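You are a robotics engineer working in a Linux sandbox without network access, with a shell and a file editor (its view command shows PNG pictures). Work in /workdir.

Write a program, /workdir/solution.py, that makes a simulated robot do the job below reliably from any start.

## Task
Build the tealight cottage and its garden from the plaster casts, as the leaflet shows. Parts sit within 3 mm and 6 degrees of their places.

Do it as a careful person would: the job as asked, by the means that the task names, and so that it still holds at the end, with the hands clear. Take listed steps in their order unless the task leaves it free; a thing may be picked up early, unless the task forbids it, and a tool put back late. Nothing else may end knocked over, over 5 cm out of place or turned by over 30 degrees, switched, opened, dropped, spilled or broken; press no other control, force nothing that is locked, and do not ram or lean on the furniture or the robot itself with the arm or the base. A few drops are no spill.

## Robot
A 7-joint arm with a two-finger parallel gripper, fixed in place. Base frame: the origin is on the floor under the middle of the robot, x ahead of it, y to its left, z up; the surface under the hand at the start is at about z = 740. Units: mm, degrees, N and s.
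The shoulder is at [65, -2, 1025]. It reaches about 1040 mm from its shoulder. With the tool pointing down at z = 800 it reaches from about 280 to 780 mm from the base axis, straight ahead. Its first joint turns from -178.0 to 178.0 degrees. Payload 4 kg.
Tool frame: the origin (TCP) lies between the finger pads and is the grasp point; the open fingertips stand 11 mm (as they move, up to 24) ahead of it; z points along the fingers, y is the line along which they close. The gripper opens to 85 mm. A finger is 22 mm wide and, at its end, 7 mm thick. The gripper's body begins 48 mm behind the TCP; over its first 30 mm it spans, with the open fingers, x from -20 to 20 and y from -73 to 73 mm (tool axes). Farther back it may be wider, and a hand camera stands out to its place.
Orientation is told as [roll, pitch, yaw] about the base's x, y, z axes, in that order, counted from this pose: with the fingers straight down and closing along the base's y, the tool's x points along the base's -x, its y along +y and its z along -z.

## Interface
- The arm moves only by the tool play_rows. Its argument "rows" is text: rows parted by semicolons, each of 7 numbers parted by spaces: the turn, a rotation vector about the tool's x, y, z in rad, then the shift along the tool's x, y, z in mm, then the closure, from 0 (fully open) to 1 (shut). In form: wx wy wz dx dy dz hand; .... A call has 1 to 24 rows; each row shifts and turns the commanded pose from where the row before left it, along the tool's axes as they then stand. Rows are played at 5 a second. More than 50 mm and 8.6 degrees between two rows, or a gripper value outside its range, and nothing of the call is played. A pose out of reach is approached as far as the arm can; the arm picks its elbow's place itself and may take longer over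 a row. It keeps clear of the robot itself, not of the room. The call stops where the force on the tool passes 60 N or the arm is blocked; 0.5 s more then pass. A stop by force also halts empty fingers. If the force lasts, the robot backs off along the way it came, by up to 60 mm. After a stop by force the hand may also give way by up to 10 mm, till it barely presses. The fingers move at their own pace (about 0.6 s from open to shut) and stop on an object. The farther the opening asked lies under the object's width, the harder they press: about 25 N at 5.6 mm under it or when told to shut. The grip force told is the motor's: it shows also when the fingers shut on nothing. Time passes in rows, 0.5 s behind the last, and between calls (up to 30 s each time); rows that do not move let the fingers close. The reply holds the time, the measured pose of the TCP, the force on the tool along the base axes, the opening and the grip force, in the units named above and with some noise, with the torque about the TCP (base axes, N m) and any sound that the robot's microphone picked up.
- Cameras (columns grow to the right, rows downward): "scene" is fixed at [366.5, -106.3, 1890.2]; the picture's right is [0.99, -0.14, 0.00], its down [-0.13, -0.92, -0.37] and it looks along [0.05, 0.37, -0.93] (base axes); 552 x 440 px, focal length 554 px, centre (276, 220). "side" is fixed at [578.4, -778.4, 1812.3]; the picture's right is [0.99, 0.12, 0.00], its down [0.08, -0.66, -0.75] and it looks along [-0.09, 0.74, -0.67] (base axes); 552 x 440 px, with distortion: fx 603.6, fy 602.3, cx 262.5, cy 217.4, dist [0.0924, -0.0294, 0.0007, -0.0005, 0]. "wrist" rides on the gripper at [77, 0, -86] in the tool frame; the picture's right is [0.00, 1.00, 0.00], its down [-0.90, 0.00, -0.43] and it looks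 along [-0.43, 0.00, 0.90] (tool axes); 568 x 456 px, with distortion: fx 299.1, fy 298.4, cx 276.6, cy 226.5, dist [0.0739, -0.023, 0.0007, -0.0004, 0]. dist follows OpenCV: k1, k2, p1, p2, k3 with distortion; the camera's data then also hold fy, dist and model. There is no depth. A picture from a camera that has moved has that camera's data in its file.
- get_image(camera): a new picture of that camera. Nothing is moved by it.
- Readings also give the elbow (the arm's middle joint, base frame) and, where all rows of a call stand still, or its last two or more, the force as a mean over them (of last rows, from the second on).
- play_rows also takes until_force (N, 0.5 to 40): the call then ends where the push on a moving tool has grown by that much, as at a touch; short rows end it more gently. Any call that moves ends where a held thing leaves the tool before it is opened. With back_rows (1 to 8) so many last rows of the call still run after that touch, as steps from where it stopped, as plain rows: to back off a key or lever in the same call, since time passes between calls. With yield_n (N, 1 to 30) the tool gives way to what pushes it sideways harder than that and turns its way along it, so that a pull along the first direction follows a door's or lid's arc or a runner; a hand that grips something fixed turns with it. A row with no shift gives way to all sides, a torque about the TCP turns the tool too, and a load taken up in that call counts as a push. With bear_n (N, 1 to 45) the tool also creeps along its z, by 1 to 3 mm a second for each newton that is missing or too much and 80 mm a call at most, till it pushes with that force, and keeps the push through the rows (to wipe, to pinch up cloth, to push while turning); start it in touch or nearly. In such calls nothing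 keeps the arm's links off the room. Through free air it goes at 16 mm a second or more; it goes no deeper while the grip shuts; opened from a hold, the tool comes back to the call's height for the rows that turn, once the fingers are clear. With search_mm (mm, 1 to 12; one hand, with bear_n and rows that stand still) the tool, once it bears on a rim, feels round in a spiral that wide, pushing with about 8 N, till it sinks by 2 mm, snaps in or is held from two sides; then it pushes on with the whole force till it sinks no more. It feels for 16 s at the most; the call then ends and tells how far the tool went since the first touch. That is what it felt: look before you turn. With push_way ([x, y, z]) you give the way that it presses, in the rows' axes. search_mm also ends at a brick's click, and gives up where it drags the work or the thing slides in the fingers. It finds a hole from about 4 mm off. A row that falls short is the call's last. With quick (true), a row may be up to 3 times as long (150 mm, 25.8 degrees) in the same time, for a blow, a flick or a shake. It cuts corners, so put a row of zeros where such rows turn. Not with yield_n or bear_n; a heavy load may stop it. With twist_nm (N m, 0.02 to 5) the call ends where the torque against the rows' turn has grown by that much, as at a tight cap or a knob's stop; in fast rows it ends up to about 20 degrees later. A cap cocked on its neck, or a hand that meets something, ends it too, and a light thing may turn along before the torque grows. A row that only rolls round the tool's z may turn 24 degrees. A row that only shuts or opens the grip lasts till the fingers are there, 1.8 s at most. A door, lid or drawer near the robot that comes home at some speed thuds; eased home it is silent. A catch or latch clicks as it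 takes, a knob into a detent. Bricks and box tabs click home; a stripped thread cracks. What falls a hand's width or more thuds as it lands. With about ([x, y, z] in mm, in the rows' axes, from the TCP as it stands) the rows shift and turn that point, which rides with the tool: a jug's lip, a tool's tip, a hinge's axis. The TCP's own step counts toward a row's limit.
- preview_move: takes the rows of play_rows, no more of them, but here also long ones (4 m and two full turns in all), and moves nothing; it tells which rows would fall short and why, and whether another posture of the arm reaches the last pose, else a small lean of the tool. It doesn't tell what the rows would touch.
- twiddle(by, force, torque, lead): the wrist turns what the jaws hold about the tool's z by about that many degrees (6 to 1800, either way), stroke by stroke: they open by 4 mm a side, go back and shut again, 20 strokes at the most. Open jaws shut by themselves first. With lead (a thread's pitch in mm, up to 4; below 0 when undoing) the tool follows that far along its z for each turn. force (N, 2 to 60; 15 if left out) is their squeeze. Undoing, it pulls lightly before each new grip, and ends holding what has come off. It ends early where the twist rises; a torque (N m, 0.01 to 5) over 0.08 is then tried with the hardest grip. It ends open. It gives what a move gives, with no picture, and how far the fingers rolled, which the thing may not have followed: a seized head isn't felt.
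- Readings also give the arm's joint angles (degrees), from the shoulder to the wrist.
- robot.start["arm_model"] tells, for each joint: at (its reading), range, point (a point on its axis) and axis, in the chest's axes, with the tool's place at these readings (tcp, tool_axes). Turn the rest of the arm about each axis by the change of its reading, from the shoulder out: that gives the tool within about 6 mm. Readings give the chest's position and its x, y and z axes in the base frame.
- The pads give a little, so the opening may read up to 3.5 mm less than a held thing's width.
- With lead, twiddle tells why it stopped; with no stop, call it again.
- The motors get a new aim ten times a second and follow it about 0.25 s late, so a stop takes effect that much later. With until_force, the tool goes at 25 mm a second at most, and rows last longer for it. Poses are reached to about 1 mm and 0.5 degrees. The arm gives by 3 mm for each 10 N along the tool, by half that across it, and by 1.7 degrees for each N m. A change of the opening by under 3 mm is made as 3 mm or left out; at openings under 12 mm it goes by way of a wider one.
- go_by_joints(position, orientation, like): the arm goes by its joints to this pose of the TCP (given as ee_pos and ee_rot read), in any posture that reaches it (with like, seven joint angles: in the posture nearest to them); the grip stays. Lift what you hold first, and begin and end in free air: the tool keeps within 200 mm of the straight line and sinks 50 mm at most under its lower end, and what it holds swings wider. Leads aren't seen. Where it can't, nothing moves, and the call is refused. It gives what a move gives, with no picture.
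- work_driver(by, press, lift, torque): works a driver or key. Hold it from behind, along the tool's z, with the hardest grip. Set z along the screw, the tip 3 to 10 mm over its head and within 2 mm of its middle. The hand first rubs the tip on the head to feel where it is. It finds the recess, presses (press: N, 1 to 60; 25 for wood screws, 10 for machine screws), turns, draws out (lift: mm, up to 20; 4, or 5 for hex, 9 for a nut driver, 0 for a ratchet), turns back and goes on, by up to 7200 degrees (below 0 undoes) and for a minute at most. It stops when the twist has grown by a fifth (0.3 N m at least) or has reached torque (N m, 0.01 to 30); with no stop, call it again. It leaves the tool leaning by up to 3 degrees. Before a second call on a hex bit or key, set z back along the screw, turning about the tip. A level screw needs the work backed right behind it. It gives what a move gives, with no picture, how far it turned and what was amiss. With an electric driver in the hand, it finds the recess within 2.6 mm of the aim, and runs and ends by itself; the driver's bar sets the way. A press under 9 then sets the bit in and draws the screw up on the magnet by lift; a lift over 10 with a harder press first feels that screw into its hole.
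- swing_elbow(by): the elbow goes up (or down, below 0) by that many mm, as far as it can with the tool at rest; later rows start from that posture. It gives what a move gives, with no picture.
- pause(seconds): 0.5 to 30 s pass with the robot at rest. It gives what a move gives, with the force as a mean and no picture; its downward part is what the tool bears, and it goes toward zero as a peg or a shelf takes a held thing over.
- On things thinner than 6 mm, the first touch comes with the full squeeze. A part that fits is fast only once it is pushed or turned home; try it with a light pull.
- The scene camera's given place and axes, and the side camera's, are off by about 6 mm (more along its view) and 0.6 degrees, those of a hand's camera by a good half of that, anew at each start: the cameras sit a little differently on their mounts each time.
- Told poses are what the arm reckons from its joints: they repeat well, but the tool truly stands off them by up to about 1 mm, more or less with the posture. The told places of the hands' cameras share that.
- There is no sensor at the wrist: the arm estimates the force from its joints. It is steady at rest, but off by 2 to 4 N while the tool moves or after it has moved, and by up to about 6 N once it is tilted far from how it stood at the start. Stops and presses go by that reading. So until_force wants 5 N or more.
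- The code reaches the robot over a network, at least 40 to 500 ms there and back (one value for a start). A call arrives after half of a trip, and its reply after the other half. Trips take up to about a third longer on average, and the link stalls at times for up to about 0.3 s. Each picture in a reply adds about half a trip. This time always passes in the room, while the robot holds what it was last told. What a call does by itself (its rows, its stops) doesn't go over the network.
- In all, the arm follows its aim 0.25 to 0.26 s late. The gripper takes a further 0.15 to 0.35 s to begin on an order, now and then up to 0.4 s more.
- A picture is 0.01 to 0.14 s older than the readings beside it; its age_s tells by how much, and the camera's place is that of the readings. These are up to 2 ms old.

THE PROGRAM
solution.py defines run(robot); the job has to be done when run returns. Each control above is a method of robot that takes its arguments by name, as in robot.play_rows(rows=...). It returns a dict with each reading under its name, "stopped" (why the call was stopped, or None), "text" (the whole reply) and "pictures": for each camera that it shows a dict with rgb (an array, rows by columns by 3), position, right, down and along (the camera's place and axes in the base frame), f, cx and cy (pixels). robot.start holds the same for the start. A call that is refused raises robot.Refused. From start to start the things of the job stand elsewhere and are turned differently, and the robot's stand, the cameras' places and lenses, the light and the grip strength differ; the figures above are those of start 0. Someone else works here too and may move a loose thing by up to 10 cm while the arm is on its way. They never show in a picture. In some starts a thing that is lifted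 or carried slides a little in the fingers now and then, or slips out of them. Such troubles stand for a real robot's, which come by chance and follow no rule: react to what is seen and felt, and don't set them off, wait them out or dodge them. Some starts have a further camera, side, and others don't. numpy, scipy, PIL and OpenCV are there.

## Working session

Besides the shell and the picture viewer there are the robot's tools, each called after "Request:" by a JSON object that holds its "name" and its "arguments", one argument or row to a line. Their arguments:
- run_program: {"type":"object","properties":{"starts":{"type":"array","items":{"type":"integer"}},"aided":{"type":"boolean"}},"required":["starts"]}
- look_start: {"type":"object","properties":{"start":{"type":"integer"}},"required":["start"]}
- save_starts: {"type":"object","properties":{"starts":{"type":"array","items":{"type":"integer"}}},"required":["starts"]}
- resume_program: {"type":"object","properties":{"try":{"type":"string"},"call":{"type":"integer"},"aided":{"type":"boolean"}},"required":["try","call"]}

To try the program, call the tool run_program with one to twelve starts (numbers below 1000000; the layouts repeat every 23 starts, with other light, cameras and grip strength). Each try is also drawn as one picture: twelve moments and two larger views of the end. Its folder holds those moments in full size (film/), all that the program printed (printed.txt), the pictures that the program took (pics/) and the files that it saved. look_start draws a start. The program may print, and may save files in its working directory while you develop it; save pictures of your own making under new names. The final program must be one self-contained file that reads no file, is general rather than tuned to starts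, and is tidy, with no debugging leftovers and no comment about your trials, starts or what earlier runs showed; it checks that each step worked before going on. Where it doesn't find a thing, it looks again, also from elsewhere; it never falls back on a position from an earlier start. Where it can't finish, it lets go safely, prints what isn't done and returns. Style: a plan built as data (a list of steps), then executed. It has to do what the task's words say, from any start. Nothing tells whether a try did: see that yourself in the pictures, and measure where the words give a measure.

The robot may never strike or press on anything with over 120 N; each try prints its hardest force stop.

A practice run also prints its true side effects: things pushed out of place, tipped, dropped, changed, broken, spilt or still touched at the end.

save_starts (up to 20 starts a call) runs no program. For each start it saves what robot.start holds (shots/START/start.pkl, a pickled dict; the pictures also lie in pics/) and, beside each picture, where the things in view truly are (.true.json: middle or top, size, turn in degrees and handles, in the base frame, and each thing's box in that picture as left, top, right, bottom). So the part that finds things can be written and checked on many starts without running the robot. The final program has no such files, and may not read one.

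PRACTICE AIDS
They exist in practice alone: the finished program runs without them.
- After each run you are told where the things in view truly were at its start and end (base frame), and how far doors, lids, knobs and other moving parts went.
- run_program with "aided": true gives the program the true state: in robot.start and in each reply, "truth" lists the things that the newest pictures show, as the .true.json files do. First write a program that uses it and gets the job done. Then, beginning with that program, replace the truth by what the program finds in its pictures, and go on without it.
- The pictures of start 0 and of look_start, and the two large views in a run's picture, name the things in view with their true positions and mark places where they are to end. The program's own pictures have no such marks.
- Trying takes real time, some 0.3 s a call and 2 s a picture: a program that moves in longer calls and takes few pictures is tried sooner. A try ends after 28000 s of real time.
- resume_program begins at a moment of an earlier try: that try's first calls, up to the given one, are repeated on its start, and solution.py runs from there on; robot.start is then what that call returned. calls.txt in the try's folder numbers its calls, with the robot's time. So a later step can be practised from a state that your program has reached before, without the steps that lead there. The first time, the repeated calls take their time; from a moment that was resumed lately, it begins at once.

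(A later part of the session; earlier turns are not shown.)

```bash
cd /workdir && cat src/g_build.py
```

```text
# ---------------------------------------------------------------- building

SURVEY_HEIGHT = 1050.0
SURVEY_RINGS = [[(350, 30), (640, 20)], [(420, 23), (700, 17)], [(290, 35), (500, 25), (680, 21)]]
ATTEMPTS = 4
GATE = 1.5
TOUCH = 6.0
EASY_MOVE, HARDEST_MOVE, REGRASP_COST = 3.3, 9.3, 1.2


class Builder:
    """Keeps track of what stands where, and carries out the steps of the plan."""

    def __init__(self, robot):
        self.robot, self.arm = robot, Arm(robot)
        self.outline = table_outline(View(robot.start["pictures"]["scene"]))
        self.rings = itertools.cycle(SURVEY_RINGS)
        self.calibrated = False
        self.base = self.rack = self.table = None
        self.loose, self.clutter = [], []
        self.built = {}
        self.held = self.grasp = self.taken_at = None

    # What stands where. Built parts are kept in the base's frame and the held part in the tool's.

    def standing(self):
        return {step.name: Thing(step.kind, self.base.T @ T) for step, T in self.built.items()}

    def things(self, without=None):
        fixed = [thing for thing in (self.base, self.rack) if thing]
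        return [t for t in fixed + list(self.standing().values()) + self.loose + self.clutter if t is not without]

    def room(self, without=None):
        return Room([TABLE_TOP] + self.things(without))

    def bodies(self, views, without=None):
        """What may hide edges in these pictures."""
        carried = [(self.held.shape, views[-1].tool @ self.held.T)] if self.held and without is not self.held else []
        return carried + [t.body for t in self.things(without) if t.kind and not (without and np.allclose(t.T, without.T))]

    def riders(self):
        return [(hand_shape(int(self.arm.opening)), np.eye(4))] + ([self.held.body] if self.held else [])

    # Getting about and looking

    def travel(self, goal):
        self.arm.move(route(self.arm, goal, self.riders(), self.room(), 0.6 if self.held else 1.0), rest=2)
        self.arm.raise_elbow()

    def rise(self):
        arm = self.arm
        stopped = arm.play(line(arm.pose, arm.within_reach(shift(z=SURVEY_HEIGHT - arm.pose[2, 3]) @ arm.pose)), rest=1)
        if stopped or arm.bend < 5:
            arm.unwind()

    def look_at(self, point, distance, earlier=()):
        """Takes a picture of a point, from a direction unlike those of the earlier pictures."""
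        arm, room, options = self.arm, self.room(), []
        azimuth, now = heading(point - arm.shoulder), arm.polar(arm.pose, arm.roll)[5]
        for side, tilt, twist in itertools.product((0, -20, 20), range(-60, 11, 10), range(-135, 136, 45)):
            T = arm.from_polar([azimuth, 0, 0, side, tilt, twist])
            sight = (T @ CAMERA_MOUNT)[:3, :3] @ unit([0, -0.1, 1])
            T = shift(*(point - distance * sight - (T @ CAMERA_MOUNT)[:3, 3])) @ T
            slant = np.degrees(np.arccos(-sight[2]))
            alike = sum(np.exp(-(np.linalg.norm(sight - unit(point - view.eye)) / 0.45) ** 2) for view in earlier)
            options.append((arm.strain(T) + ((slant - 20) / 18) ** 2 + 3 * alike + abs(side) / 60 + abs(twist - now) / 250, T))
        for cost, T in sorted(options, key=lambda option: option[0]):
            if np.isfinite(cost) and clear_way([T], self.riders(), room, TRAVEL_GAP) and not room.hides((T @ CAMERA_MOUNT)[:3, 3], point + 60 * UP):
                self.travel(T)
                return arm.look()
        raise Trouble("there is no place to look from")

    def look_round(self, point, distance, count):
        views = []
        for _ in range(count):
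            views.append(self.look_at(point, distance, views))
        return views

    def sweep(self):
        """Pictures from above the whole table, taken along rings round the robot; other rings each time."""
        arm, views = self.arm, []
        self.rise()
        arm.jaws(WIDEST)
        for radius, step in next(self.rings):
            stops = [arm.from_polar([azimuth, radius, SURVEY_HEIGHT, 0, -25.5, 0]) for azimuth in range(-150, 151, step)]
            stops = [T for T in stops if cv2.pointPolygonTest(self.outline, (T @ CAMERA_MOUNT)[:2, 3].tolist(), True) > -90]
            if stops and np.linalg.norm((stops[-1] - arm.pose)[:3, 3]) < np.linalg.norm((stops[0] - arm.pose)[:3, 3]):
                stops.reverse()
            for T in stops:
                arm.move(arm.arc(arm.pose, T, arm.roll), rest=2)
                arm.raise_elbow()
                views.append(arm.look())
        return views

    def survey(self):
        """Lists all that stands on the table, and looks again while something is missing."""
        for _ in range(3):
            views = self.sweep()
            self.table = table_tint(views)
            try:
                self.place_base(views)
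                self.take_stock(views)
                return
            except Trouble as trouble:
                print(f"Looking again: {trouble}.")
        if not self.calibrated:
            raise Trouble("the base was not found")

    def place_base(self, views):
        """Finds the base. The first time, it also calibrates the hand camera on it."""
        if self.calibrated and self.base_shows(views, reaches=(3, 2)):
            return
        chart = Chart(views, self.table)
        found = chart.find([BASE])
        if not found:
            raise Trouble("the base was not found")
        guesses = [found[0].T, found[0].T @ BASE.twins[0]]
        self.base = Thing(BASE, max(guesses, key=lambda T: T[:3, 0] @ (self.base or found[0]).T[:3, 0]))
        self.rack, self.loose, self.clutter = None, [], chart.leaflet(self.arm.shoulder) + chart.clutter()
        if self.calibrated:
            return self.pin_down(self.base, self.look_round(self.base.centre, 300, 3))
        azimuth, radius = self.arm.polar(self.base.T)[:2]
        near = []
        for twist in (-135, -45, 45, 135):
            self.travel(self.arm.from_polar([azimuth, min(radius, 640), TABLE + 130, 0, 0, twist]))
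            near.append(self.arm.look())
        near.append(self.look_at(self.base.centre, 230, near))
        support, T, correction = calibrate(views, near, self.base.T)
        trace("calibrated", round(support, 2), offset(np.eye(4), correction).round(2))
        if support < 0.75:
            raise Lost(self.base)
        self.base.T, self.arm.correction, self.calibrated = T, correction, True
        for view in views:
            view.T = view.told @ correction

    def take_stock(self, views):
        """Finds the rack, the parts that are still needed, and the clutter."""
        chart = Chart(views, self.table)
        for thing in [self.base, *self.standing().values()]:
            chart.explain(thing)
        wanted = [step.kind for step in PLAN if step not in self.built]
        leaflet = chart.leaflet(self.arm.shoulder)
        self.rack, self.loose = next(iter(chart.find([RACK])), None), []
        self.clutter = leaflet + chart.clutter()
        if self.rack and set(wanted) & set(RACKED):
            close = self.look_round(self.rack.centre + 20 * UP, 270, 3)
            self.rack.T = locate(RACK, self.rack.T, close, [5, 5, 0, 0, 0, 4], reaches=(10, 6, 4, 2, 2)).T
            self.loose = racked_parts(self.rack, close)
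        for thing in self.loose:
            chart.explain(thing)
        self.loose += chart.find(lacking(wanted, self.loose))
        self.clutter = leaflet + chart.clutter()
        trace("stock", len(self.clutter), [(t.kind.name, *t.centre[:2].round(), round(lean(t.T))) for t in self.loose])
        if lacking(wanted, self.loose):
            raise Trouble("no " + ", ".join(kind.name for kind in lacking(wanted, self.loose)) + " in sight")

    def pin_down(self, thing, views):
        """Refines a loose part's pose. Returns whether that pose clearly beats those that look like it."""
        kind, others = thing.kind, self.bodies(views, thing)
        corners = kind.shape.corners
        guesses = [shift(z=apply(thing.T, corners)[:, 2].min() - apply(T, corners)[:, 2].min()) @ T for T in lookalikes(kind, thing.T)]
        step = np.degrees(3.5 / np.linalg.norm((apply(thing.T, corners) - thing.centre)[:, :2], axis=1).max())
        yaws = [0] if len(views) > 1 or kind.turns is ROUND and lean(thing.T) < 1 else step * np.arange(-2, 3)
        for reaches in ((7, 4, 2.5, 2), (14, 10, 7, 4, 2.5, 2)):
            fits = [surest(locate(kind, about(thing.centre, yaw * UP) @ T, views, [5, 5, 0.2, 0.1, 0.1, 8], others, reaches)
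                           for yaw in yaws) for T in guesses]
            best = surest(fits)
            trace("pin", kind.name, round(best.support, 2), np.round([f.evidence for f in fits]), offset(thing.T, best.T).round(1), show=(views[-1], kind.shape, best.T, others))
            if best.support > 0.6:
                thing.T = best.T
                return all(fit is best or fit.evidence < best.evidence - 8 for fit in fits)
        raise Lost(thing)

    def examine(self, thing, views):
        """Pins a part down, with further pictures from elsewhere while it is unclear."""
        while len(views) < 4:
            with contextlib.suppress(Lost):
                if self.pin_down(thing, views):
                    return
            views.append(self.look_at(thing.centre, 200, views))
        self.pin_down(thing, views)

    # Choosing what to do

    def source(self, thing, room):
        poses = [thing.T @ turn(z=angle) for angle in thing.kind.turns]
        return Station(self.arm, room, poses, 40 * UP, 45, (2, 4, 7, 10, 14, 18),
                       STILL if thing.kind in RACKED else thing.shape.centre, thing)

    def target(self, step, room):
        place = self.base.T @ step.place
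        poses = [place @ turn(z=angle) for angle in step.kind.turns]
        return Station(self.arm, room, poses, (step.depth + 15) * place[:3, :3] @ step.way, 25, (1.5, 3, 4.5, 6, 8))

    def free_spot(self, thing, room):
        """A bare spot on the table within easy reach, as near to a thing as may be."""
        azimuth, options = self.arm.polar(thing.T)[0], []
        for turned, radius in itertools.product(range(-90, 91, 4), range(380, 641, 20)):
            spot = self.arm.from_polar([azimuth + turned, radius, TABLE, 0, 0, 0])[:3, 3]
            free = min([cv2.pointPolygonTest(self.outline, spot[:2].tolist(), True)]
                       + [-cv2.pointPolygonTest(foot, spot[:2].tolist(), True) for foot in room.feet])
            short = max(thing.shape.radius + 55 - free, 0)
            options.append((short / 10 + np.linalg.norm(spot - thing.centre) / 250 + abs(radius - 520) / 150, tuple(spot)))
        return shift(*min(options)[1])

    def free_slots(self, kind):
        """The poses in which a part of this kind could stand in the rack."""
        slots = [self.rack.T @ slot for slot in SLOTS] if self.rack and kind in RACKED else []
        return [T @ turn(z=angle) for T in slots for angle in kind.turns
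                if all(np.linalg.norm((thing.centre - T[:3, 3])[:2]) > 25 for thing in self.loose)]

    def next_move(self, thing, step):
        """A move straight to the part's place, or else one to a spot where it can be grasped better."""
        kind, room = thing.kind, self.room(thing)
        source, target = self.source(thing, room), self.target(step, room)
        direct = best_move(kind, source, target, HARDEST_MOVE)
        best = (direct.cost if direct else 2 * HARDEST_MOVE, direct, True)
        if best[0] > EASY_MOVE:
            spot = self.free_spot(thing, room)
            for yaw in range(0, 360, 360 if kind.turns is ROUND else 45):
                bench = self.source(Thing(kind, spot @ turn(z=yaw)), room)
                onward = best_move(kind, bench, target, min(best[0] - REGRASP_COST, HARDEST_MOVE))
                first = onward and best_move(kind, source, bench, min(best[0] - REGRASP_COST - onward.cost, HARDEST_MOVE))
                if first:
                    best = (first.cost + onward.cost + REGRASP_COST, first, False)
        return best

    # Taking and setting

    def hover(self, thing, tool):
        """The tool drawn back from a grasp till it is above the part."""
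        rise = apply(thing.T, thing.shape.corners)[:, 2].max() + 12 - apply(tool, hand_shape(40).corners)[:, 2].min()
        return self.arm.within_reach(tool @ shift(z=-max(rise / -tool[2, 2], 35)))

    def take(self, thing, step):
        """Looks closely at a part, grasps and lifts it. Returns the move that it was grasped for."""
        arm, views = self.arm, []
        for _ in range(6):
            _, move, final = self.next_move(thing, step)
            if not move:
                raise Trouble("no grasp suits it")
            above = self.hover(thing, move.source @ move.grasp.tool)
            if views and np.linalg.norm(offset(arm.pose, above)) < 14:
                break
            if abs(arm.opening - move.grasp.opening) > 3:
                arm.jaws(move.grasp.opening)
            self.travel(above)
            views.append(arm.look())
            self.examine(thing, views)
        else:
            raise Lost(thing)
        grasp, tool = move.grasp, move.source @ move.grasp.tool
        thing.T = likest(thing.kind, thing.T, move.source)
        trace("grasp", final, round(move.cost, 1), grasp.width, "lean", round(180 - lean(tool)), round(180 - lean(move.target @ grasp.tool)), "tips", round(lean(move.source)), round(lean(move.target)))
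        if abs(arm.opening - grasp.opening) > 3:
            arm.jaws(grasp.opening)
        arm.move(line(arm.pose, self.hover(thing, tool)), rest=0)
        arm.move(line(arm.pose, tool, 5), until_force=TOUCH + 3)
        if np.linalg.norm(offset(tool, arm.pose)[:3]) > 0.8:
            arm.move([arm.nearest(tool, [grasp.contact], [1], tool[:3, 2])])
        views.append(arm.look())
        support, T, _ = locate(thing.kind, thing.T, views[-1:], [1, 1, 0.2, 0.1, 0.1, 1], self.bodies(views, thing), (4, 2.5, 2))
        trace("between", round(support, 2), offset(thing.T, T).round(2), offset(tool, arm.pose).round(2), show=(views[-1], thing.shape, T, ()))
        if support < 0.4:
            raise Lost(thing)
        inside = inv(arm.pose) @ T
        arm.grip(grasp.width)
        trace("opening", arm.opening, arm.squeeze, arm.force)
        if not arm.holds(grasp.width):
            raise Trouble("the fingers did not close on it as expected")
        slip = offset(np.eye(4), inside @ grasp.tool) * (1, 0, 1, 0, 1, 0)
        self.loose.remove(thing)
        self.held, self.grasp, self.taken_at = Thing(thing.kind, nudge(slip) @ inv(grasp.tool)), grasp, tool
        arm.move(line(arm.pose, shift(z=30) @ arm.pose, 10), rest=2)
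        self.check_hold(arm.look())
        return move, final

    def check_hold(self, view):
        """Measures how the part sits between the fingers, and returns its pose in the tool's frame.

        It may have slid along the fingers, or downward as the tool stood at some time since the grasp,
        and it may have swung between the pads.
        """
        held, others = self.held, self.bodies([view], self.held)
        if not self.arm.holds(self.grasp.width):
            raise Trouble("the part has slipped out of the fingers")
        angles = [0] + [np.degrees(np.arctan2(-T[2, 0], -T[2, 2])) for T in (self.taken_at, view.tool)]
        ways = [view.tool[:3, :3] @ spin((0, angle, 0)) @ UP for angle in np.linspace(min(angles), max(angles), int(np.ptp(angles) / 5) + 1)]
        expected, best, moved = slide(view, held.shape, view.tool @ held.T, ways, others)
        axes = view.tool @ shift(*self.grasp.contact)

        def fit(T, pivot=0.2):
            return locate(held.kind, T, [view], [0.3, 0.3, 0.2, 0.3, pivot, 0.3], others, (4, 2.5, 2, 2), axes)[:2]

        support, T = fit(view.tool @ held.T)
        if np.linalg.norm(moved) > 0.9:
            slid = fit(shift(*moved) @ view.tool @ held.T)
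            if slid[0] > support + 0.13 or best > max(1.8 * expected, expected + 0.12):
                held.T, (support, T) = shift(*moved @ view.tool[:3, :3]) @ held.T, slid
                trace("SLID", (moved @ view.tool[:3, :3]).round(1), np.round(angles))
        if support < 0.75:
            swung = max((fit(about(axes[:3, 3], angle * axes[:3, 1]) @ T, 4) for angle in (-6, 0, 6)), key=lambda fit: fit[0])
            if swung[0] > max(support + 0.17, 0.6) and np.linalg.norm(offset(T, swung[1])[3:]) > 2.5:
                trace("SLID round", offset(T, swung[1]).round(1), round(support, 2))
                held.T, (support, T), best = inv(view.tool) @ swung[1], swung, 1
        trace("hold", round(support, 2), offset(axes, T @ inv(view.tool @ held.T) @ axes), "%.2f %.2f" % (expected, best), (moved @ view.tool[:3, :3]).round(1), show=(view, held.shape, T, others))
        if support < 0.4 or best < 0.16:
            raise Trouble("the part is not in the hand as expected")
        return inv(view.tool) @ T

    def base_shows(self, views, reaches=(6, 3, 2, 2)):
        """Whether the base shows where it was last seen; if so, its pose is brought up to date."""
        support, T, _ = locate(BASE, self.base.T, views, [2, 2, 0.7, 0.15, 0.15, 1], self.bodies(views, self.base), reaches)
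        trace("base", round(support, 2), offset(self.base.T, T).round(2))
        if support > 0.5:
            self.base.T = T
        return support > 0.5

    def sight(self, step, turned):
        """Looks at the held part and its place. Returns the tool's pose that seats it."""
        view = self.arm.look()
        hold = self.check_hold(view)
        if not self.base_shows([view]):
            raise Lost(self.base)
        place = self.base.T @ step.place
        if step.guides:
            tops, moves = [], []
            for name in step.guides:
                guide = self.standing()[name]
                support, T, _ = locate(guide.kind, guide.T, [view], [0.4, 0.4, 0.1, 0.2, 0.2, 0.7], self.bodies([view], guide), (3, 2, 2))
                top = (0, 0, guide.shape.corners[:, 2].max() - 7)
                nominal = apply(self.base.T @ STEPS[name].place, top)
                tops.append(nominal)
                moves.append((apply(T, top) - nominal) * (1, 1, 0))
                trace("guide", name, round(support, 2), (moves[-1] @ self.base.T[:3, :3]).round(2), show=(view, guide.shape, T, self.bodies([view], guide)))
            between = tops[-1] - tops[0]
            yaw = wrap(heading(between + moves[-1] - moves[0]) - heading(between))
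            place = shift(*np.mean(moves, axis=0)) @ pose(place[:3, 3], spin((0, 0, yaw)) @ place[:3, :3])
        return place @ turned @ inv(hold)

    def insert(self, step, move):
        """Carries the held part to its place and lets it down into it."""
        arm, way = self.arm, (self.base.T @ step.place)[:3, :3] @ step.way
        turned = inv(self.base.T @ step.place) @ move.target
        self.travel(shift(*way * (step.depth + 15)) @ move.target @ inv(self.held.T))
        corners = step.kind.shape.corners
        low, high = corners[corners[:, 2] < 1].min(0), corners[corners[:, 2] < 1].max(0)
        outline = [(x, y, z) for z in (0, step.depth) for x in (low[0], high[0]) for y in (low[1], high[1])]
        tipped = np.tan(np.radians(lean(turned)))
        weights, drop = np.repeat([1, 0.15], 4), max(step.depth - 2 / max(tipped, 0.01), 0)
        near_enough = drop + np.clip(step.depth - 4.5, 1.5, 7)
        for attempt in range(4):
            for looks in range(6):
                seat, points = self.sight(step, turned), apply(self.held.T, outline)
                gate = shift(*way * (step.depth + GATE)) @ seat
                miss = (apply(arm.pose, points[:4]) - apply(gate, points[:4])).mean(0)
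                trace("miss", (miss @ self.base.T[:3, :3]).round(2), offset(gate, arm.pose)[3:].round(2), "stray %.2f" % stray(arm.pose, gate, points, weights, way))
                aim = arm.nearest(gate, points, weights, way)
                now, best = (stray(T, gate, points, weights, way) for T in (arm.pose, aim))
                if abs(miss @ way) < 1.1 and now < max(best + 0.06, 0.2 + 0.03 * looks):
                    break
                arm.move(line(arm.pose, shift(*way * 2) @ aim, 6) + [shift(*way) @ aim, aim], rest=2)
            start, left = arm.pose, (arm.pose[:3, 3] - seat[:3, 3]) @ way - max(drop, 0.4)
            depths = sorted({*np.arange(1, min(left, 5.5)), *np.arange(8, left - 6, 4), *np.arange(left, max(left - 4.5, 5.5), -1), left})
            stopped = arm.play([shift(*-way * depth) @ start for depth in depths], rest=1, until_force=TOUCH)
            miss = (apply(arm.pose, points[:4]) - apply(seat, points[:4])).mean(0)
            trace("pressed", stopped, arm.force, miss @ self.base.T[:3, :3], "depth", step.depth)
            if miss @ way < near_enough:
                return
            arm.move(line(arm.pose, shift(*way * (step.depth + GATE + 2 - miss @ way)) @ arm.pose, 6), rest=2)
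        raise Trouble("it does not go in")

    def set_down(self, target):
        """Stands the held part on the table."""
        arm, kind = self.arm, self.held.kind
        self.travel(shift(z=24) @ target @ inv(self.held.T))
        with contextlib.suppress(Trouble):
            self.check_hold(arm.look())
        tool = target @ inv(self.held.T)
        arm.move(line(arm.pose, shift(z=14) @ tool, 6))
        arm.play([shift(z=z) @ tool for z in np.r_[12:4:-2, 4:-1.1:-0.7]], rest=1, until_force=TOUCH)
        self.let_go()
        return Thing(kind, target)

    def let_go(self):
        """Opens the hand and draws it back."""
        arm = self.arm
        thing = Thing(self.held.kind, arm.pose @ self.held.T)
        arm.jaws(self.grasp.opening)
        self.held = None
        arm.move(line(arm.pose, self.hover(thing, arm.pose), 15), rest=2)

    def sits(self, step, views):
        """Whether a part shows in its place. If it shows beside it or turned wrongly, it counts as loose again."""
        place = Thing(step.kind, self.base.T @ step.place)
        others = self.bodies(views, place)
        fits = [locate(step.kind, T, views, [1.5, 1.5, 1.5, 1.5, 1.5, 2], others, (5, 3, 2, 2)) for T in lookalikes(step.kind, place.T)]
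        support, T, _ = surest(fits) if surest(fits).evidence > fits[0].evidence + 5 else fits[0]
        miss = offset(place.T, T)
        trace("verify", step.name, round(support, 2), miss.round(2), np.round([f.evidence for f in fits]), show=(views[-1], place.shape, T, others))
        if support > 0.45 and np.linalg.norm(miss[:3]) < 2.5 and np.linalg.norm(miss[3:]) < 5:
            return True
        if support > 0.6:
            self.loose.append(Thing(step.kind, T))
        return False

    def carry_out(self, step):
        for _ in range(4):
            parts = [thing for thing in self.loose if thing.kind is step.kind]
            if not parts:
                raise Trouble("no such part was found")
            in_the_way = [thing for thing in parts if np.linalg.norm((thing.T - self.base.T @ step.place)[:3, 3]) < 20]
            move, final = self.take(min(in_the_way or parts, key=lambda thing: self.next_move(thing, step)[0]), step)
            if not final:
                self.loose.append(self.set_down(move.target))
                continue
            self.insert(step, move)
            self.let_go()
            views, known = [self.arm.look()], len(self.loose)
            if not self.base_shows(views):
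                raise Lost(self.base)
            if self.sits(step, views):
                self.built[step] = step.place
                return
            if len(self.loose) == known:
                break
        raise Trouble("it does not sit in its place")

    def free_hand(self):
        """Sets down whatever the hand still holds, and leaves it open."""
        arm = self.arm
        arm.play([], rest=3)
        if self.held and arm.holds(self.grasp.width):
            arm.play(line(arm.pose, shift(z=30) @ arm.pose, 10))
            kind, room = self.held.kind, self.room()
            part = Thing(kind, arm.pose @ self.held.T)
            spot = self.free_spot(part, room)
            poses = [spot @ turn(z=yaw) @ rest for rest in kind.rests for yaw in range(0, 360, 30)]
            choices = [Station(arm, room, options, 40 * UP, 45).suit(self.grasp)[1] for options in (self.free_slots(kind), poses[:12], poses) if options]
            as_held = pose(spot[:3, 3] - apply(pose(rotation=part.T[:3, :3]), kind.shape.corners).min(0) * UP, part.T[:3, :3])
            with contextlib.suppress(Trouble):
                self.set_down(next((T for T in choices if T is not None), as_held))
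        if self.held and arm.holds(self.grasp.width):
            arm.play(line(arm.pose, shift(z=TABLE - arm.pose[2, 3]) @ arm.pose, 5), until_force=TOUCH)
        self.held = None
        arm.jaws(min(arm.opening + JAW_PLAY, WIDEST))

    def see_through(self, step):
        """Carries out a step; after a mishap it takes stock anew and tries again."""
        for attempt in range(ATTEMPTS):
            try:
                if attempt:
                    self.free_hand()
                    self.survey()
                return self.carry_out(step)
            except (Trouble, self.robot.Refused) as trouble:
                print(f"{step.name}: {trouble}.")
                trace("TROUBLE", trouble)
        raise Trouble(f"the {step.name} could not be set")

    def inspect(self):
        """Looks the cottage over. Returns the steps whose parts show to be out of place, and counts them as undone.

        The outermost parts tell of those that they cover and rest on.
        """
        views = self.look_round(self.base.centre + 50 * UP, 280, 4)
        if not self.base_shows(views):
            self.survey()
            views = self.look_round(self.base.centre + 50 * UP, 280, 4)
        faulty = []
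        for step, thing in zip(list(self.built), self.standing().values()):
            shown = sum(view.edges_of(*thing.body, self.bodies([view], thing))[3].sum() for view in views)
            trace("shown", step.name, round(shown))
            if step.kind in OUTERMOST and shown > 40 and not self.sits(step, views):
                faulty.append(step)
        for step in faulty:
            del self.built[step]
        return faulty

    def retire(self):
        """Frees the hand and lifts it clear of the work."""
        for action in (self.free_hand, self.rise):
            with contextlib.suppress(Trouble, self.robot.Refused):
                action()


class Lost(Trouble):
    """A thing is not where it was last seen."""

    def __init__(self, thing):
        super().__init__(f"the {thing.kind.name} is not where it was")
        self.thing = thing


def surest(sightings):
    return max(sightings, key=lambda sighting: sighting.evidence)


def likest(kind, T, other):
    """Of the poses in which a part looks the same, the one nearest to another pose."""
    return min((T @ turn(z=angle) for angle in kind.turns), key=lambda same: np.linalg.norm(offset(same, other)[3:]))


def lacking(kinds, things):
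    return list((Counter(kinds) - Counter(thing.kind for thing in things)).elements())


def run(robot):
    builder = Builder(robot)
    try:
        builder.arm.gauge_strength()
        builder.survey()
        for step in PLAN:
            builder.see_through(step)
        for step in builder.inspect():
            builder.see_through(step)
    except (Trouble, robot.Refused) as trouble:
        print(f"Stopping: {trouble}.")
    builder.retire()
    undone = [step.name for step in PLAN if step not in builder.built]
    print("Not done: " + ", ".join(undone) + "." if undone else "The cottage and its garden are built.")
```

```bash
cd /workdir && cat src/d_hand.py src/f_plan.py
```

```text
# ---------------------------------------------------------------- the hand and the arm

CAMERA_MOUNT = pose((76.6, 0, -86.4), spin((0, -25.5, 0)) @ spin((0, 0, 90)))
WIDEST = 85.0
PAD_WIDTH, PAD_LENGTH = 22.0, 37.3
SHIFT_STEP, TURN_STEP = 1.0, 0.5
FIRM_SQUEEZE, HARD_SQUEEZE, WEAK_JAWS = 14.0, 28.0, 19.5


def fingertips(opening):
    """How far the fingertips stand ahead of the TCP; the fingers swing on links."""
    return np.sqrt(57.5 ** 2 - (opening / 2 - 5.7) ** 2) - 33.2


def link(a, b, radius, width):
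    """A bar between two pivots in y and z."""
    angles = np.arange(8) * np.pi / 4
    return prism([(y + radius * np.cos(t), z + radius * np.sin(t)) for y, z in (a, b) for t in angles], width)


def pad_outline(opening):
    """A pad's face in the tool's x and z."""
    tip, edge = fingertips(opening), PAD_WIDTH / 2
    half = [(edge, tip - PAD_LENGTH), (edge, tip - 3.6), (edge - 1.1, tip - 1.1), (edge - 3.6, tip)]
    return np.array(half + [(-x, z) for x, z in half[::-1]])


@lru_cache(maxsize=None)
def hand_shape(opening):
    """The gripper at a whole-numbered opening, with its cameras and the wrist."""
    tip, y = fingertips(opening), opening / 2
    swing = 0.8 * (1 - opening / WIDEST)
    elbow = (30.6 + 31.5 * np.cos(swing) + 4.1 * np.sin(swing), -83.5 + 31.5 * np.sin(swing) - 4.1 * np.cos(swing))
    finger = [Solid([(x, y + thick, z) for x, z in pad_outline(opening) for thick in (0, 6.6)]),
              box(15, (y + 6.6, y + 13.5), (tip - 40, tip - 5)),
              link((y + 8, tip - 44.5), (y + 24, tip - 51), 6.5, 28),
              link((y + 25.5, tip - 51), elbow, 7.5, 26),
              link((y + 8, tip - 44.5), (13.2, -77.5), 6.5, 39)]
    body = [prism([(-16, -50), (16, -50), (-43, -85), (43, -85), (-38, -108), (38, -108)], 36),
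            lathe([(38, -105), (39, -262)], sides=12), lathe([(60, -258), (60, -360)], sides=12),
            box((-55, -30), 36, (-125, -86)), box((30, 82), 94, (-170, -144)), box((35, 70), 12, (-130, -102)),
            box(27, 27, (-28, -2)).moved(CAMERA_MOUNT)]
    return Shape(finger + [s.moved(turn(z=180)) for s in finger] + body, step=4.0)


@lru_cache(maxsize=None)
def finger_screen(opening):
    """The fingers, slightly enlarged, as they block the hand camera's view."""
    solids = hand_shape(opening).solids[:11]
    return Shape([Solid(s.points + 0.7 * np.sign(s.points - s.points.mean(0))) for s in solids])


# The stretch left in the arm, the wrist's distance from the first axis, the elbow's height, the wrist's
# bend (in all, and in the arm's plane) and the last joint's roll.
Posture = namedtuple("Posture", "slack radius elbow bend nod roll")


class Trouble(Exception):
    """A step has gone wrong in a way that a fresh look and another attempt may mend."""


class Arm:
    """Moves the tool, and keeps its last measured pose."""

    def __init__(self, robot):
        self.robot = robot
        model = robot.start["arm_model"]
        joints = np.array(model["point"]) + robot.start["chest position"]
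        self.shoulder = np.r_[joints[0, :2], joints[1, 2]]
        self.upper, self.fore = np.linalg.norm(joints[3] - joints[1]), np.linalg.norm(joints[5] - joints[3])
        self.wrist = np.linalg.norm(np.subtract(model["tcp"], model["point"][5]))
        self.correction = np.eye(4)
        self.bias = np.zeros(3)
        self.closure, self.strength = 0.0, np.inf
        self.note(robot.start)

    def note(self, reply):
        self.pose = pose(np.array(reply["ee_pos"]) + self.bias, from_euler(reply["ee_rot"]))
        self.opening, self.squeeze = reply["opening"], reply["finger_force"]
        self.force = np.array(reply["ft_force"])
        self.bend, self.roll = reply["joint angles"][5:]
        self.elbow = reply["elbow"][2]

    def look(self):
        """A picture from the hand; it also tells the tool's pose more finely than the readings do."""
        view = View(self.robot.get_image(camera="wrist")["pictures"]["wrist"], self.correction)
        view.tool, view.opening = view.told @ inv(CAMERA_MOUNT), self.opening
        view.screens = [(finger_screen(int(round(self.opening))), view.tool)]
        self.bias = self.bias + view.tool[:3, 3] - self.pose[:3, 3]
        self.pose = view.tool
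        return view

    def posture(self, T):
        """How the arm stands at some poses, with its elbow up."""
        T = np.asarray(T)
        z = T[..., :3, 2]
        span = T[..., :3, 3] - self.wrist * z - self.shoulder
        length = np.linalg.norm(span, axis=-1, keepdims=True)
        along = span / length
        above = unit(UP - along * along[..., 2:])
        cosine = np.clip((self.fore ** 2 + length ** 2 - self.upper ** 2) / (2 * self.fore * length), -1, 1)
        forearm = along * cosine - above * np.sqrt(1 - cosine ** 2)
        hinge = np.cross(forearm, z)
        straight = (forearm * z).sum(-1)
        return Posture(slack=self.upper + self.fore - length[..., 0],
                       radius=np.linalg.norm(span[..., :2], axis=-1),
                       elbow=self.shoulder[2] + span[..., 2] - self.fore * forearm[..., 2],
                       bend=np.degrees(np.arccos(np.clip(straight, -1, 1))),
                       nod=np.degrees(np.arctan2((hinge * np.cross(above, along)).sum(-1), straight)),
                       roll=np.degrees(np.arctan2((hinge * T[..., :3, 0]).sum(-1), -(hinge * T[..., :3, 1]).sum(-1))))

    def strain(self, T):
        """How awkward poses are for the arm: 0 if easy, infinite if out of its reach or apt to flip the wrist."""
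        slack, radius, _, bend, nod, roll = self.posture(T)
        cost = (np.maximum(35 - slack, 0) / 30 + np.maximum(np.abs(roll) - 130, 0) / 30
                + np.maximum(bend - 100, 0) / 15 + np.maximum(32 - nod, 0) / 12)
        beyond = (slack < 7) | (slack > 460) | (radius < 130) | (bend > 113) | (nod < 12) | (np.abs(roll) > 165)
        return np.where(beyond, np.inf, cost)

    def polar(self, T, roll=None):
        """A pose as azimuth, radius, height, the tool's lean (two numbers) and its twist."""
        v = T[:3, 3] - self.shoulder
        local = spin((0, 0, -heading(v))) @ T[:3, :3]
        tilt = unit(np.cross(-UP, local[:, 2])) * np.degrees(np.arccos(np.clip(-local[2, 2], -1, 1)))
        twist = heading((spin(-tilt) @ local)[:, 0])
        roll = float(self.posture(T).roll) if roll is None else roll
        return np.array([heading(v), np.hypot(*v[:2]), T[2, 3], tilt[0], tilt[1], roll + wrap(twist - roll)])

    def from_polar(self, q):
        around = spin((0, 0, q[0]))
        return pose(np.r_[self.shoulder[:2] + q[1] * around[:2, 0], q[2]],
                    around @ spin((q[3], q[4], 0)) @ spin((0, 0, q[5] + 180)) @ TOOL_DOWN)

    def arc(self, start, goal, roll=None, pace=1.0):
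        """Poses round the robot from one pose to another, which keep the last joint within its range."""
        a, b = self.polar(start, roll), self.polar(goal)
        d = b - a
        distance = np.linalg.norm([np.radians(d[0]) * max(a[1], b[1]), d[1], d[2]])
        angle = abs(d[0] + d[5]) + 2 * np.hypot(d[3], d[4]) + abs(d[0]) * np.radians(max(np.hypot(*a[3:5]), np.hypot(*b[3:5])))
        return [self.from_polar(a + d * t) for t in eased(max(distance / 45, angle / 7.8) / pace)]

    def within_reach(self, T):
        """The pose, drawn toward the robot as far as the arm's length requires."""
        inward = unit((self.shoulder - T[:3, 3]) * (1, 1, 0))
        for _ in range(4):
            T = shift(*inward * max(9 - self.posture(T).slack, 0)) @ T
        return T

    def rows(self, start, poses):
        """The text of the rows; what rounding takes from one row is given to the next."""
        rows = []
        for T in poses:
            d = offset(start, T)
            way, turned = d[:3].round(1), np.radians(d[3:]).round(3)
            start = start @ nudge(np.r_[way, np.degrees(turned)])
            rows.append("%.3f %.3f %.3f %.1f %.1f %.1f %.3f" % (*turned, *way, self.closure))
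        return ";".join(rows)

    def play(self, poses, rest=0, **options):
        """Runs through poses and stands still for some rows. Returns why the arm stopped early, if it did."""
        start = self.pose
        poses = list(poses) + [(list(poses) or [start])[-1]] * rest
        for chunk in np.array_split(np.arange(len(poses)), -(-len(poses) // 24)):
            part = [poses[i] for i in chunk]
            reply = self.robot.play_rows(rows=self.rows(start, part), **options)
            self.note(reply)
            start = part[-1]
            miss = offset(start, self.pose)
            if reply["stopped"] or np.linalg.norm(miss[:3]) > 12 or np.linalg.norm(miss[3:]) > 4:
                return reply["stopped"] or "fell short"
        return None

    def move(self, poses, rest=1, **options):
        stopped = self.play(poses, rest, **options)
        if stopped:
            raise Trouble(f"the arm stopped: {stopped}")

    def nearest(self, goal, points, weights, way):
        """The arm moves by whole steps only. This is the pose among them that best brings some points on the
        tool onto the lines through their goals; a slight lean makes up for a fraction of a step."""
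        now, wanted = euler(self.pose), apply(goal, points)
        steps = np.round(wrap(euler(goal) - now) / TURN_STEP) + list(itertools.product(range(-2, 3), repeat=3))
        options = []
        for angles in now + TURN_STEP * steps:
            T = pose(self.pose[:3, 3], from_euler(angles))
            needed = np.average(wanted - apply(T, points), axis=0, weights=weights)
            T = shift(*np.round(needed / SHIFT_STEP) * SHIFT_STEP) @ T
            options.append((stray(T, goal, points, weights, way) ** 2 + (0.12 * np.linalg.norm(offset(goal, T)[3:])) ** 2, T))
        return min(options, key=lambda option: option[0])[1]

    def jaws(self, opening):
        self.closure = float(np.clip(1 - opening / WIDEST, 0, 1))
        self.play([], rest=1)
        self.play([], rest=1)

    def gauge_strength(self):
        """Shuts the empty jaws to learn how strong they are."""
        self.jaws(0)
        self.strength = self.squeeze
        self.jaws(WIDEST)

    def grip(self, width):
        """Closes on a part. Strong jaws would crush plaster: they touch it first and then tighten by steps,
        and start over if the squeeze has turned out hard."""
        if self.strength < WEAK_JAWS:
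            return self.jaws(0)
        for attempt in range(4):
            if attempt:
                self.jaws(width + 3)
            for under in (0.8, 2.4, 4.0, 5.6, width):
                self.jaws(width - under)
                if self.squeeze > FIRM_SQUEEZE:
                    break
            if self.squeeze < HARD_SQUEEZE or not self.holds(width):
                return

    def holds(self, width):
        return self.squeeze > FIRM_SQUEEZE / 3 and abs(self.opening + 1 - width) < 4

    def raise_elbow(self):
        """The elbow drifts sideways as the arm moves; this puts it back up."""
        sag = float(self.posture(self.pose).elbow - self.elbow)
        if sag > 8:
            self.note(self.robot.swing_elbow(by=round(sag) + 10))
            trace("elbow", round(sag), round(float(self.posture(self.pose).elbow - self.elbow)))

    def unwind(self):
        """Brings an arm that has got into a twisted posture back to a plain one, high over the table."""
        azimuth = self.polar(self.pose)[0]
        T = self.from_polar([azimuth, 430, 1150, 0, 0, 0])
        self.note(self.robot.go_by_joints(position=T[:3, 3].tolist(), orientation=euler(T).tolist(),
                                          like=[azimuth, 15, 0, 75, 0, 90, 0]))


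def euler(T):
    return Rotation.from_matrix(T[:3, :3] @ TOOL_DOWN).as_euler("xyz", degrees=True)


def from_euler(angles):
    return Rotation.from_euler("xyz", angles, degrees=True).as_matrix() @ TOOL_DOWN


def stray(T, goal, points, weights, way):
    """How far some points on the tool lie beside the lines through their goals, as a root mean square."""
    beside = np.cross(apply(T, points) - apply(goal, points), way)
    return np.sqrt(np.average((beside ** 2).sum(1), weights=weights))


def line(start, goal, step=25.0):
    d = offset(start, goal)
    rows = max(np.linalg.norm(d[:3]) / step, np.linalg.norm(d[3:]) / 6)
    return [start @ nudge(d * t) for t in eased(rows)] if rows > 0.01 else []


def eased(rows):
    """Shares of a way, row by row, that start and end softly; no step is longer than 1 / rows."""
    count = int(np.ceil(rows))
    steps = np.ones(max(count, 1)) if count < 2 else np.r_[0.3, 0.7, np.ones(count - 2), 0.65, 0.35, 0.1]
    return np.cumsum(steps) / steps.sum()
# ---------------------------------------------------------------- choosing grasps and ways

LEAST_GAP, EASY_GAP, TRAVEL_GAP = 1.0, 6.0, 12.0
JAW_PLAY = 12
TABLE_TOP = Thing(None, np.eye(4), Shape([box(4000, 4000, (0, TABLE))]))


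def blocks(shape, T):
    return [(apply(T, s.points), s.planes[:, :3] @ T[:3, :3].T, s.ways @ T[:3, :3].T) for s in shape.material]


def separation(a, b, sweep, enough):
    """At least how far apart two convex blocks stay while the first one is swept along."""
    def along(axes):
        pa, pb, moved = a[0] @ axes.T, b[0] @ axes.T, axes @ sweep
        return np.maximum(pb.min(0) - pa.max(0) - np.maximum(moved, 0), pa.min(0) + np.minimum(moved, 0) - pb.max(0)).max()

    apart = along(np.vstack([a[1], b[1]]))
    if apart < enough:
        axes = np.cross(np.vstack([a[2], unit(sweep)])[:, None], np.vstack([a[2], b[2]])).reshape(-1, 3)
        apart = max(apart, along(unit(np.vstack([axes, b[0].mean(0) - a[0].mean(0)]))))
    return apart


class Room:
    """Things that a moving body has to keep clear of."""

    def __init__(self, things):
        self.things = things
        self.blocks = [block for thing in things for block in blocks(*thing.body)]
        self.low = np.array([block[0].min(0) for block in self.blocks])
        self.high = np.array([block[0].max(0) for block in self.blocks])

    def gap(self, shape, T, sweep=STILL, enough=EASY_GAP):
        least = enough
        for block in blocks(shape, T):
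            low, high = block[0].min(0) + np.minimum(sweep, 0), block[0].max(0) + np.maximum(sweep, 0)
            for k in np.flatnonzero(((self.low < high + least) & (self.high > low - least)).all(axis=1)):
                least = min(least, separation(block, self.blocks[k], sweep, least))
                if least < LEAST_GAP:
                    return least
        return least

    @cached_property
    def feet(self):
        """The things' outlines as seen from above."""
        return [cv2.convexHull(apply(t.T, t.shape.corners)[:, :2].astype(np.float32)) for t in self.things if t is not TABLE_TOP]

    def hides(self, eye, point):
        return any(t.shape.hides(apply(inv(t.T), eye), apply(inv(t.T), [point]))[0] for t in self.things)


class Grasp:
    """The tool's pose in a part's frame, the part's width there, and the middle of the contact (tool frame)."""

    def __init__(self, kind, tool, width, contact, cost=0.0):
        self.kind, self.tool, self.width, self.contact, self.cost = kind, tool, width, contact, cost
        self.opening = int(min(width + JAW_PLAY, WIDEST))

    @cached_property
    def fits(self):
        """Whether the hand gets round the part without touching it."""
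        part = Room([Thing(self.kind, np.eye(4))])
        return all(part.gap(hand_shape(o), self.tool, -80 * self.tool[:3, 2], 2.0) >= LEAST_GAP
                   for o in (self.opening, int(self.width + 4)))


@lru_cache(maxsize=None)
def grasps(kind):
    """Many ways to lay the pads on a part; those with a small or lopsided contact cost more."""
    found = []
    for grip in kind.grips:
        if grip.width > WIDEST - 6:
            continue
        closing, plane = np.eye(3)[grip.axis], np.delete(np.eye(3), grip.axis, axis=0)
        face, pad, family = np.float32(grip.face), pad_outline(grip.width), []
        for angle, (rank, spot), deep, aside in itertools.product(
                np.radians(np.arange(0, 360, 10)), enumerate(grip.spots), (1, 2.5, 4, 5.5, 7.5, 10, 14), (0, -4, 4, -8, 8)):
            ahead, across = np.array([np.sin(angle), np.cos(angle)]), np.array([np.cos(angle), -np.sin(angle)])
            origin = spot + ahead * (deep - fingertips(grip.width)) + across * aside
            area, overlap = cv2.intersectConvexConvex(np.float32(origin + pad @ [across, ahead]), face)
            if area > 10:
                family.append((min(area, 380), origin, ahead @ plane, overlap.reshape(-1, 2).mean(0),
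                               0.25 * rank + 0.02 * abs(aside) + 0.01 * abs(deep - 9)))
        most = max(member[0] for member in family)
        for (area, origin, z, middle, cost), side in itertools.product(family, (1, -1)):
            if area > 0.3 * most:
                tool = pose(origin @ plane, np.array([np.cross(side * closing, z), side * closing, z]).T)
                found.append(Grasp(kind, tool, grip.width, apply(inv(tool), middle @ plane),
                                   grip.cost + cost + 3 * (1 - area / most) ** 1.5))
    return found


class Station:
    """Where a part is taken or left: its poses there (any will do), the way it is drawn out, and what stands around.

    The tool may lean by about `easy_lean` degrees before that costs much. At the end of the arm's
    reach, the part itself may be tipped toward the robot by one of `tips`, about its point `pivot`;
    the open hand then also has to clear the part as it `stands`.
    """

    def __init__(self, arm, room, poses, lift, easy_lean, tips=(), pivot=STILL, stands=None):
        self.arm, self.room, self.lift, self.easy_lean, self.stands = arm, room, lift, easy_lean, stands
        outward = (poses[0][:3, 3] - arm.shoulder) * (1, 1, 0)
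        tips = [0, *tips] if np.linalg.norm(outward) > arm.upper + arm.fore - 60 and len(poses) <= 4 else [0]
        self.poses = np.array([about(apply(T, pivot), tip * np.cross(unit(outward), UP)) @ T for tip in tips for T in poses])
        self.costs = np.repeat([tip and 0.8 + 0.25 * tip for tip in tips], len(poses))

    def estimate(self, tools):
        """Costs by reach, lean and turn alone, for each of some grasps (rows) and each of the poses (columns)."""
        T = self.poses[None] @ tools[:, None]
        leaning = np.degrees(np.arccos(np.clip(-T[..., 2, 2], -1, 1)))
        turning = np.linalg.norm(T[..., :3, :3] - self.arm.pose[:3, :3], axis=(-2, -1))
        cost = self.costs + self.arm.strain(T) + (leaning / self.easy_lean) ** 2 + np.minimum(turning / 2, 0.15)
        return np.where((leaning < 62) & (self.arm.posture(shift(*self.lift) @ T).slack > 5), cost, np.inf)

    def choose(self, grasp, estimates, limit=np.inf):
        """The cheapest pose at which the hand has room with this grasp, and its cost."""
        best = (limit, None)
        for k in np.argsort(estimates):
            if estimates[k] >= best[0]:
                break
            T = self.poses[k] @ grasp.tool
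            gap = self.room.gap(hand_shape(int(grasp.width)), T, self.lift)
            if gap >= LEAST_GAP:
                gap = self.room.gap(hand_shape(grasp.opening), T, -70 * T[:3, 2], gap)
            if gap >= LEAST_GAP and self.costs[k] and self.stands:
                gap = min(gap, 3 * Room([self.stands]).gap(hand_shape(grasp.opening), T, -70 * T[:3, 2], 2.0) - 2 * LEAST_GAP)
            if gap >= LEAST_GAP:
                blind = self.room.hides((T @ CAMERA_MOUNT)[:3, 3], apply(self.poses[k], grasp.kind.shape.centre) + 0.2 * self.lift)
                cost = estimates[k] + 1.2 * (1 - gap / EASY_GAP) ** 2 + 1.5 * blind
                if cost < best[0]:
                    best = (cost, self.poses[k])
        return best

    def suit(self, grasp):
        return self.choose(grasp, self.estimate(grasp.tool[None])[0])


Move = namedtuple("Move", "cost grasp source target")


def best_move(kind, source, target, limit):
    """The cheapest grasp that serves at both stations, or None if all cost more than the limit."""
    options = grasps(kind)
    tools = np.array([grasp.tool for grasp in options])
    here, there = source.estimate(tools), target.estimate(tools)
    bounds = here.min(1) + there.min(1) + [grasp.cost for grasp in options]
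    best = None
    for n in np.argsort(bounds):
        grasp = options[n]
        if bounds[n] >= limit - 0.1:
            break
        if grasp.fits:
            end_cost, end = target.choose(grasp, there[n], limit - grasp.cost - here[n].min())
            start_cost, start = source.choose(grasp, here[n], limit - grasp.cost - end_cost) if end is not None else (0, None)
            if start is not None:
                limit = grasp.cost + start_cost + end_cost
                best = Move(limit, grasp, start, end)
    return best


def clear_way(path, bodies, room, margin):
    """Whether bodies that ride on the tool keep a margin all along a path."""
    return all(room.gap(shape, a @ T, b[:3, 3] - a[:3, 3], margin) >= margin
               for a, b in zip(path, path[1:] + path[-1:]) for shape, T in bodies)


def route(arm, goal, bodies, room, pace):
    """The lowest way from the tool's pose to a goal: up, round the robot, and down.

    A long way also stays above any loose thing, which may have been moved since it was seen.
    """
    start = arm.pose
    if np.linalg.norm((goal - start)[:2, 3]) > 60:
        room = Room(room.things + [Thing(None, shift(z=LOOSE_HEIGHT - TRAVEL_GAP / 2), TABLE_TOP.shape)])
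    for level in min(start[2, 3], goal[2, 3]) + np.r_[0:120:20, 120:400:35]:
        a, b = (arm.within_reach(shift(z=level - T[2, 3]) @ T) if level > T[2, 3] else T for T in (start, goal))
        arc = [arm.within_reach(T) for T in arm.arc(a, b, arm.roll, pace)]
        if clear_way([a] + arc, bodies, room, TRAVEL_GAP):
            return line(start, a, 30 * pace) + arc + line(arc[-1], goal, 30 * pace)
    raise Trouble("there is no clear way")
```

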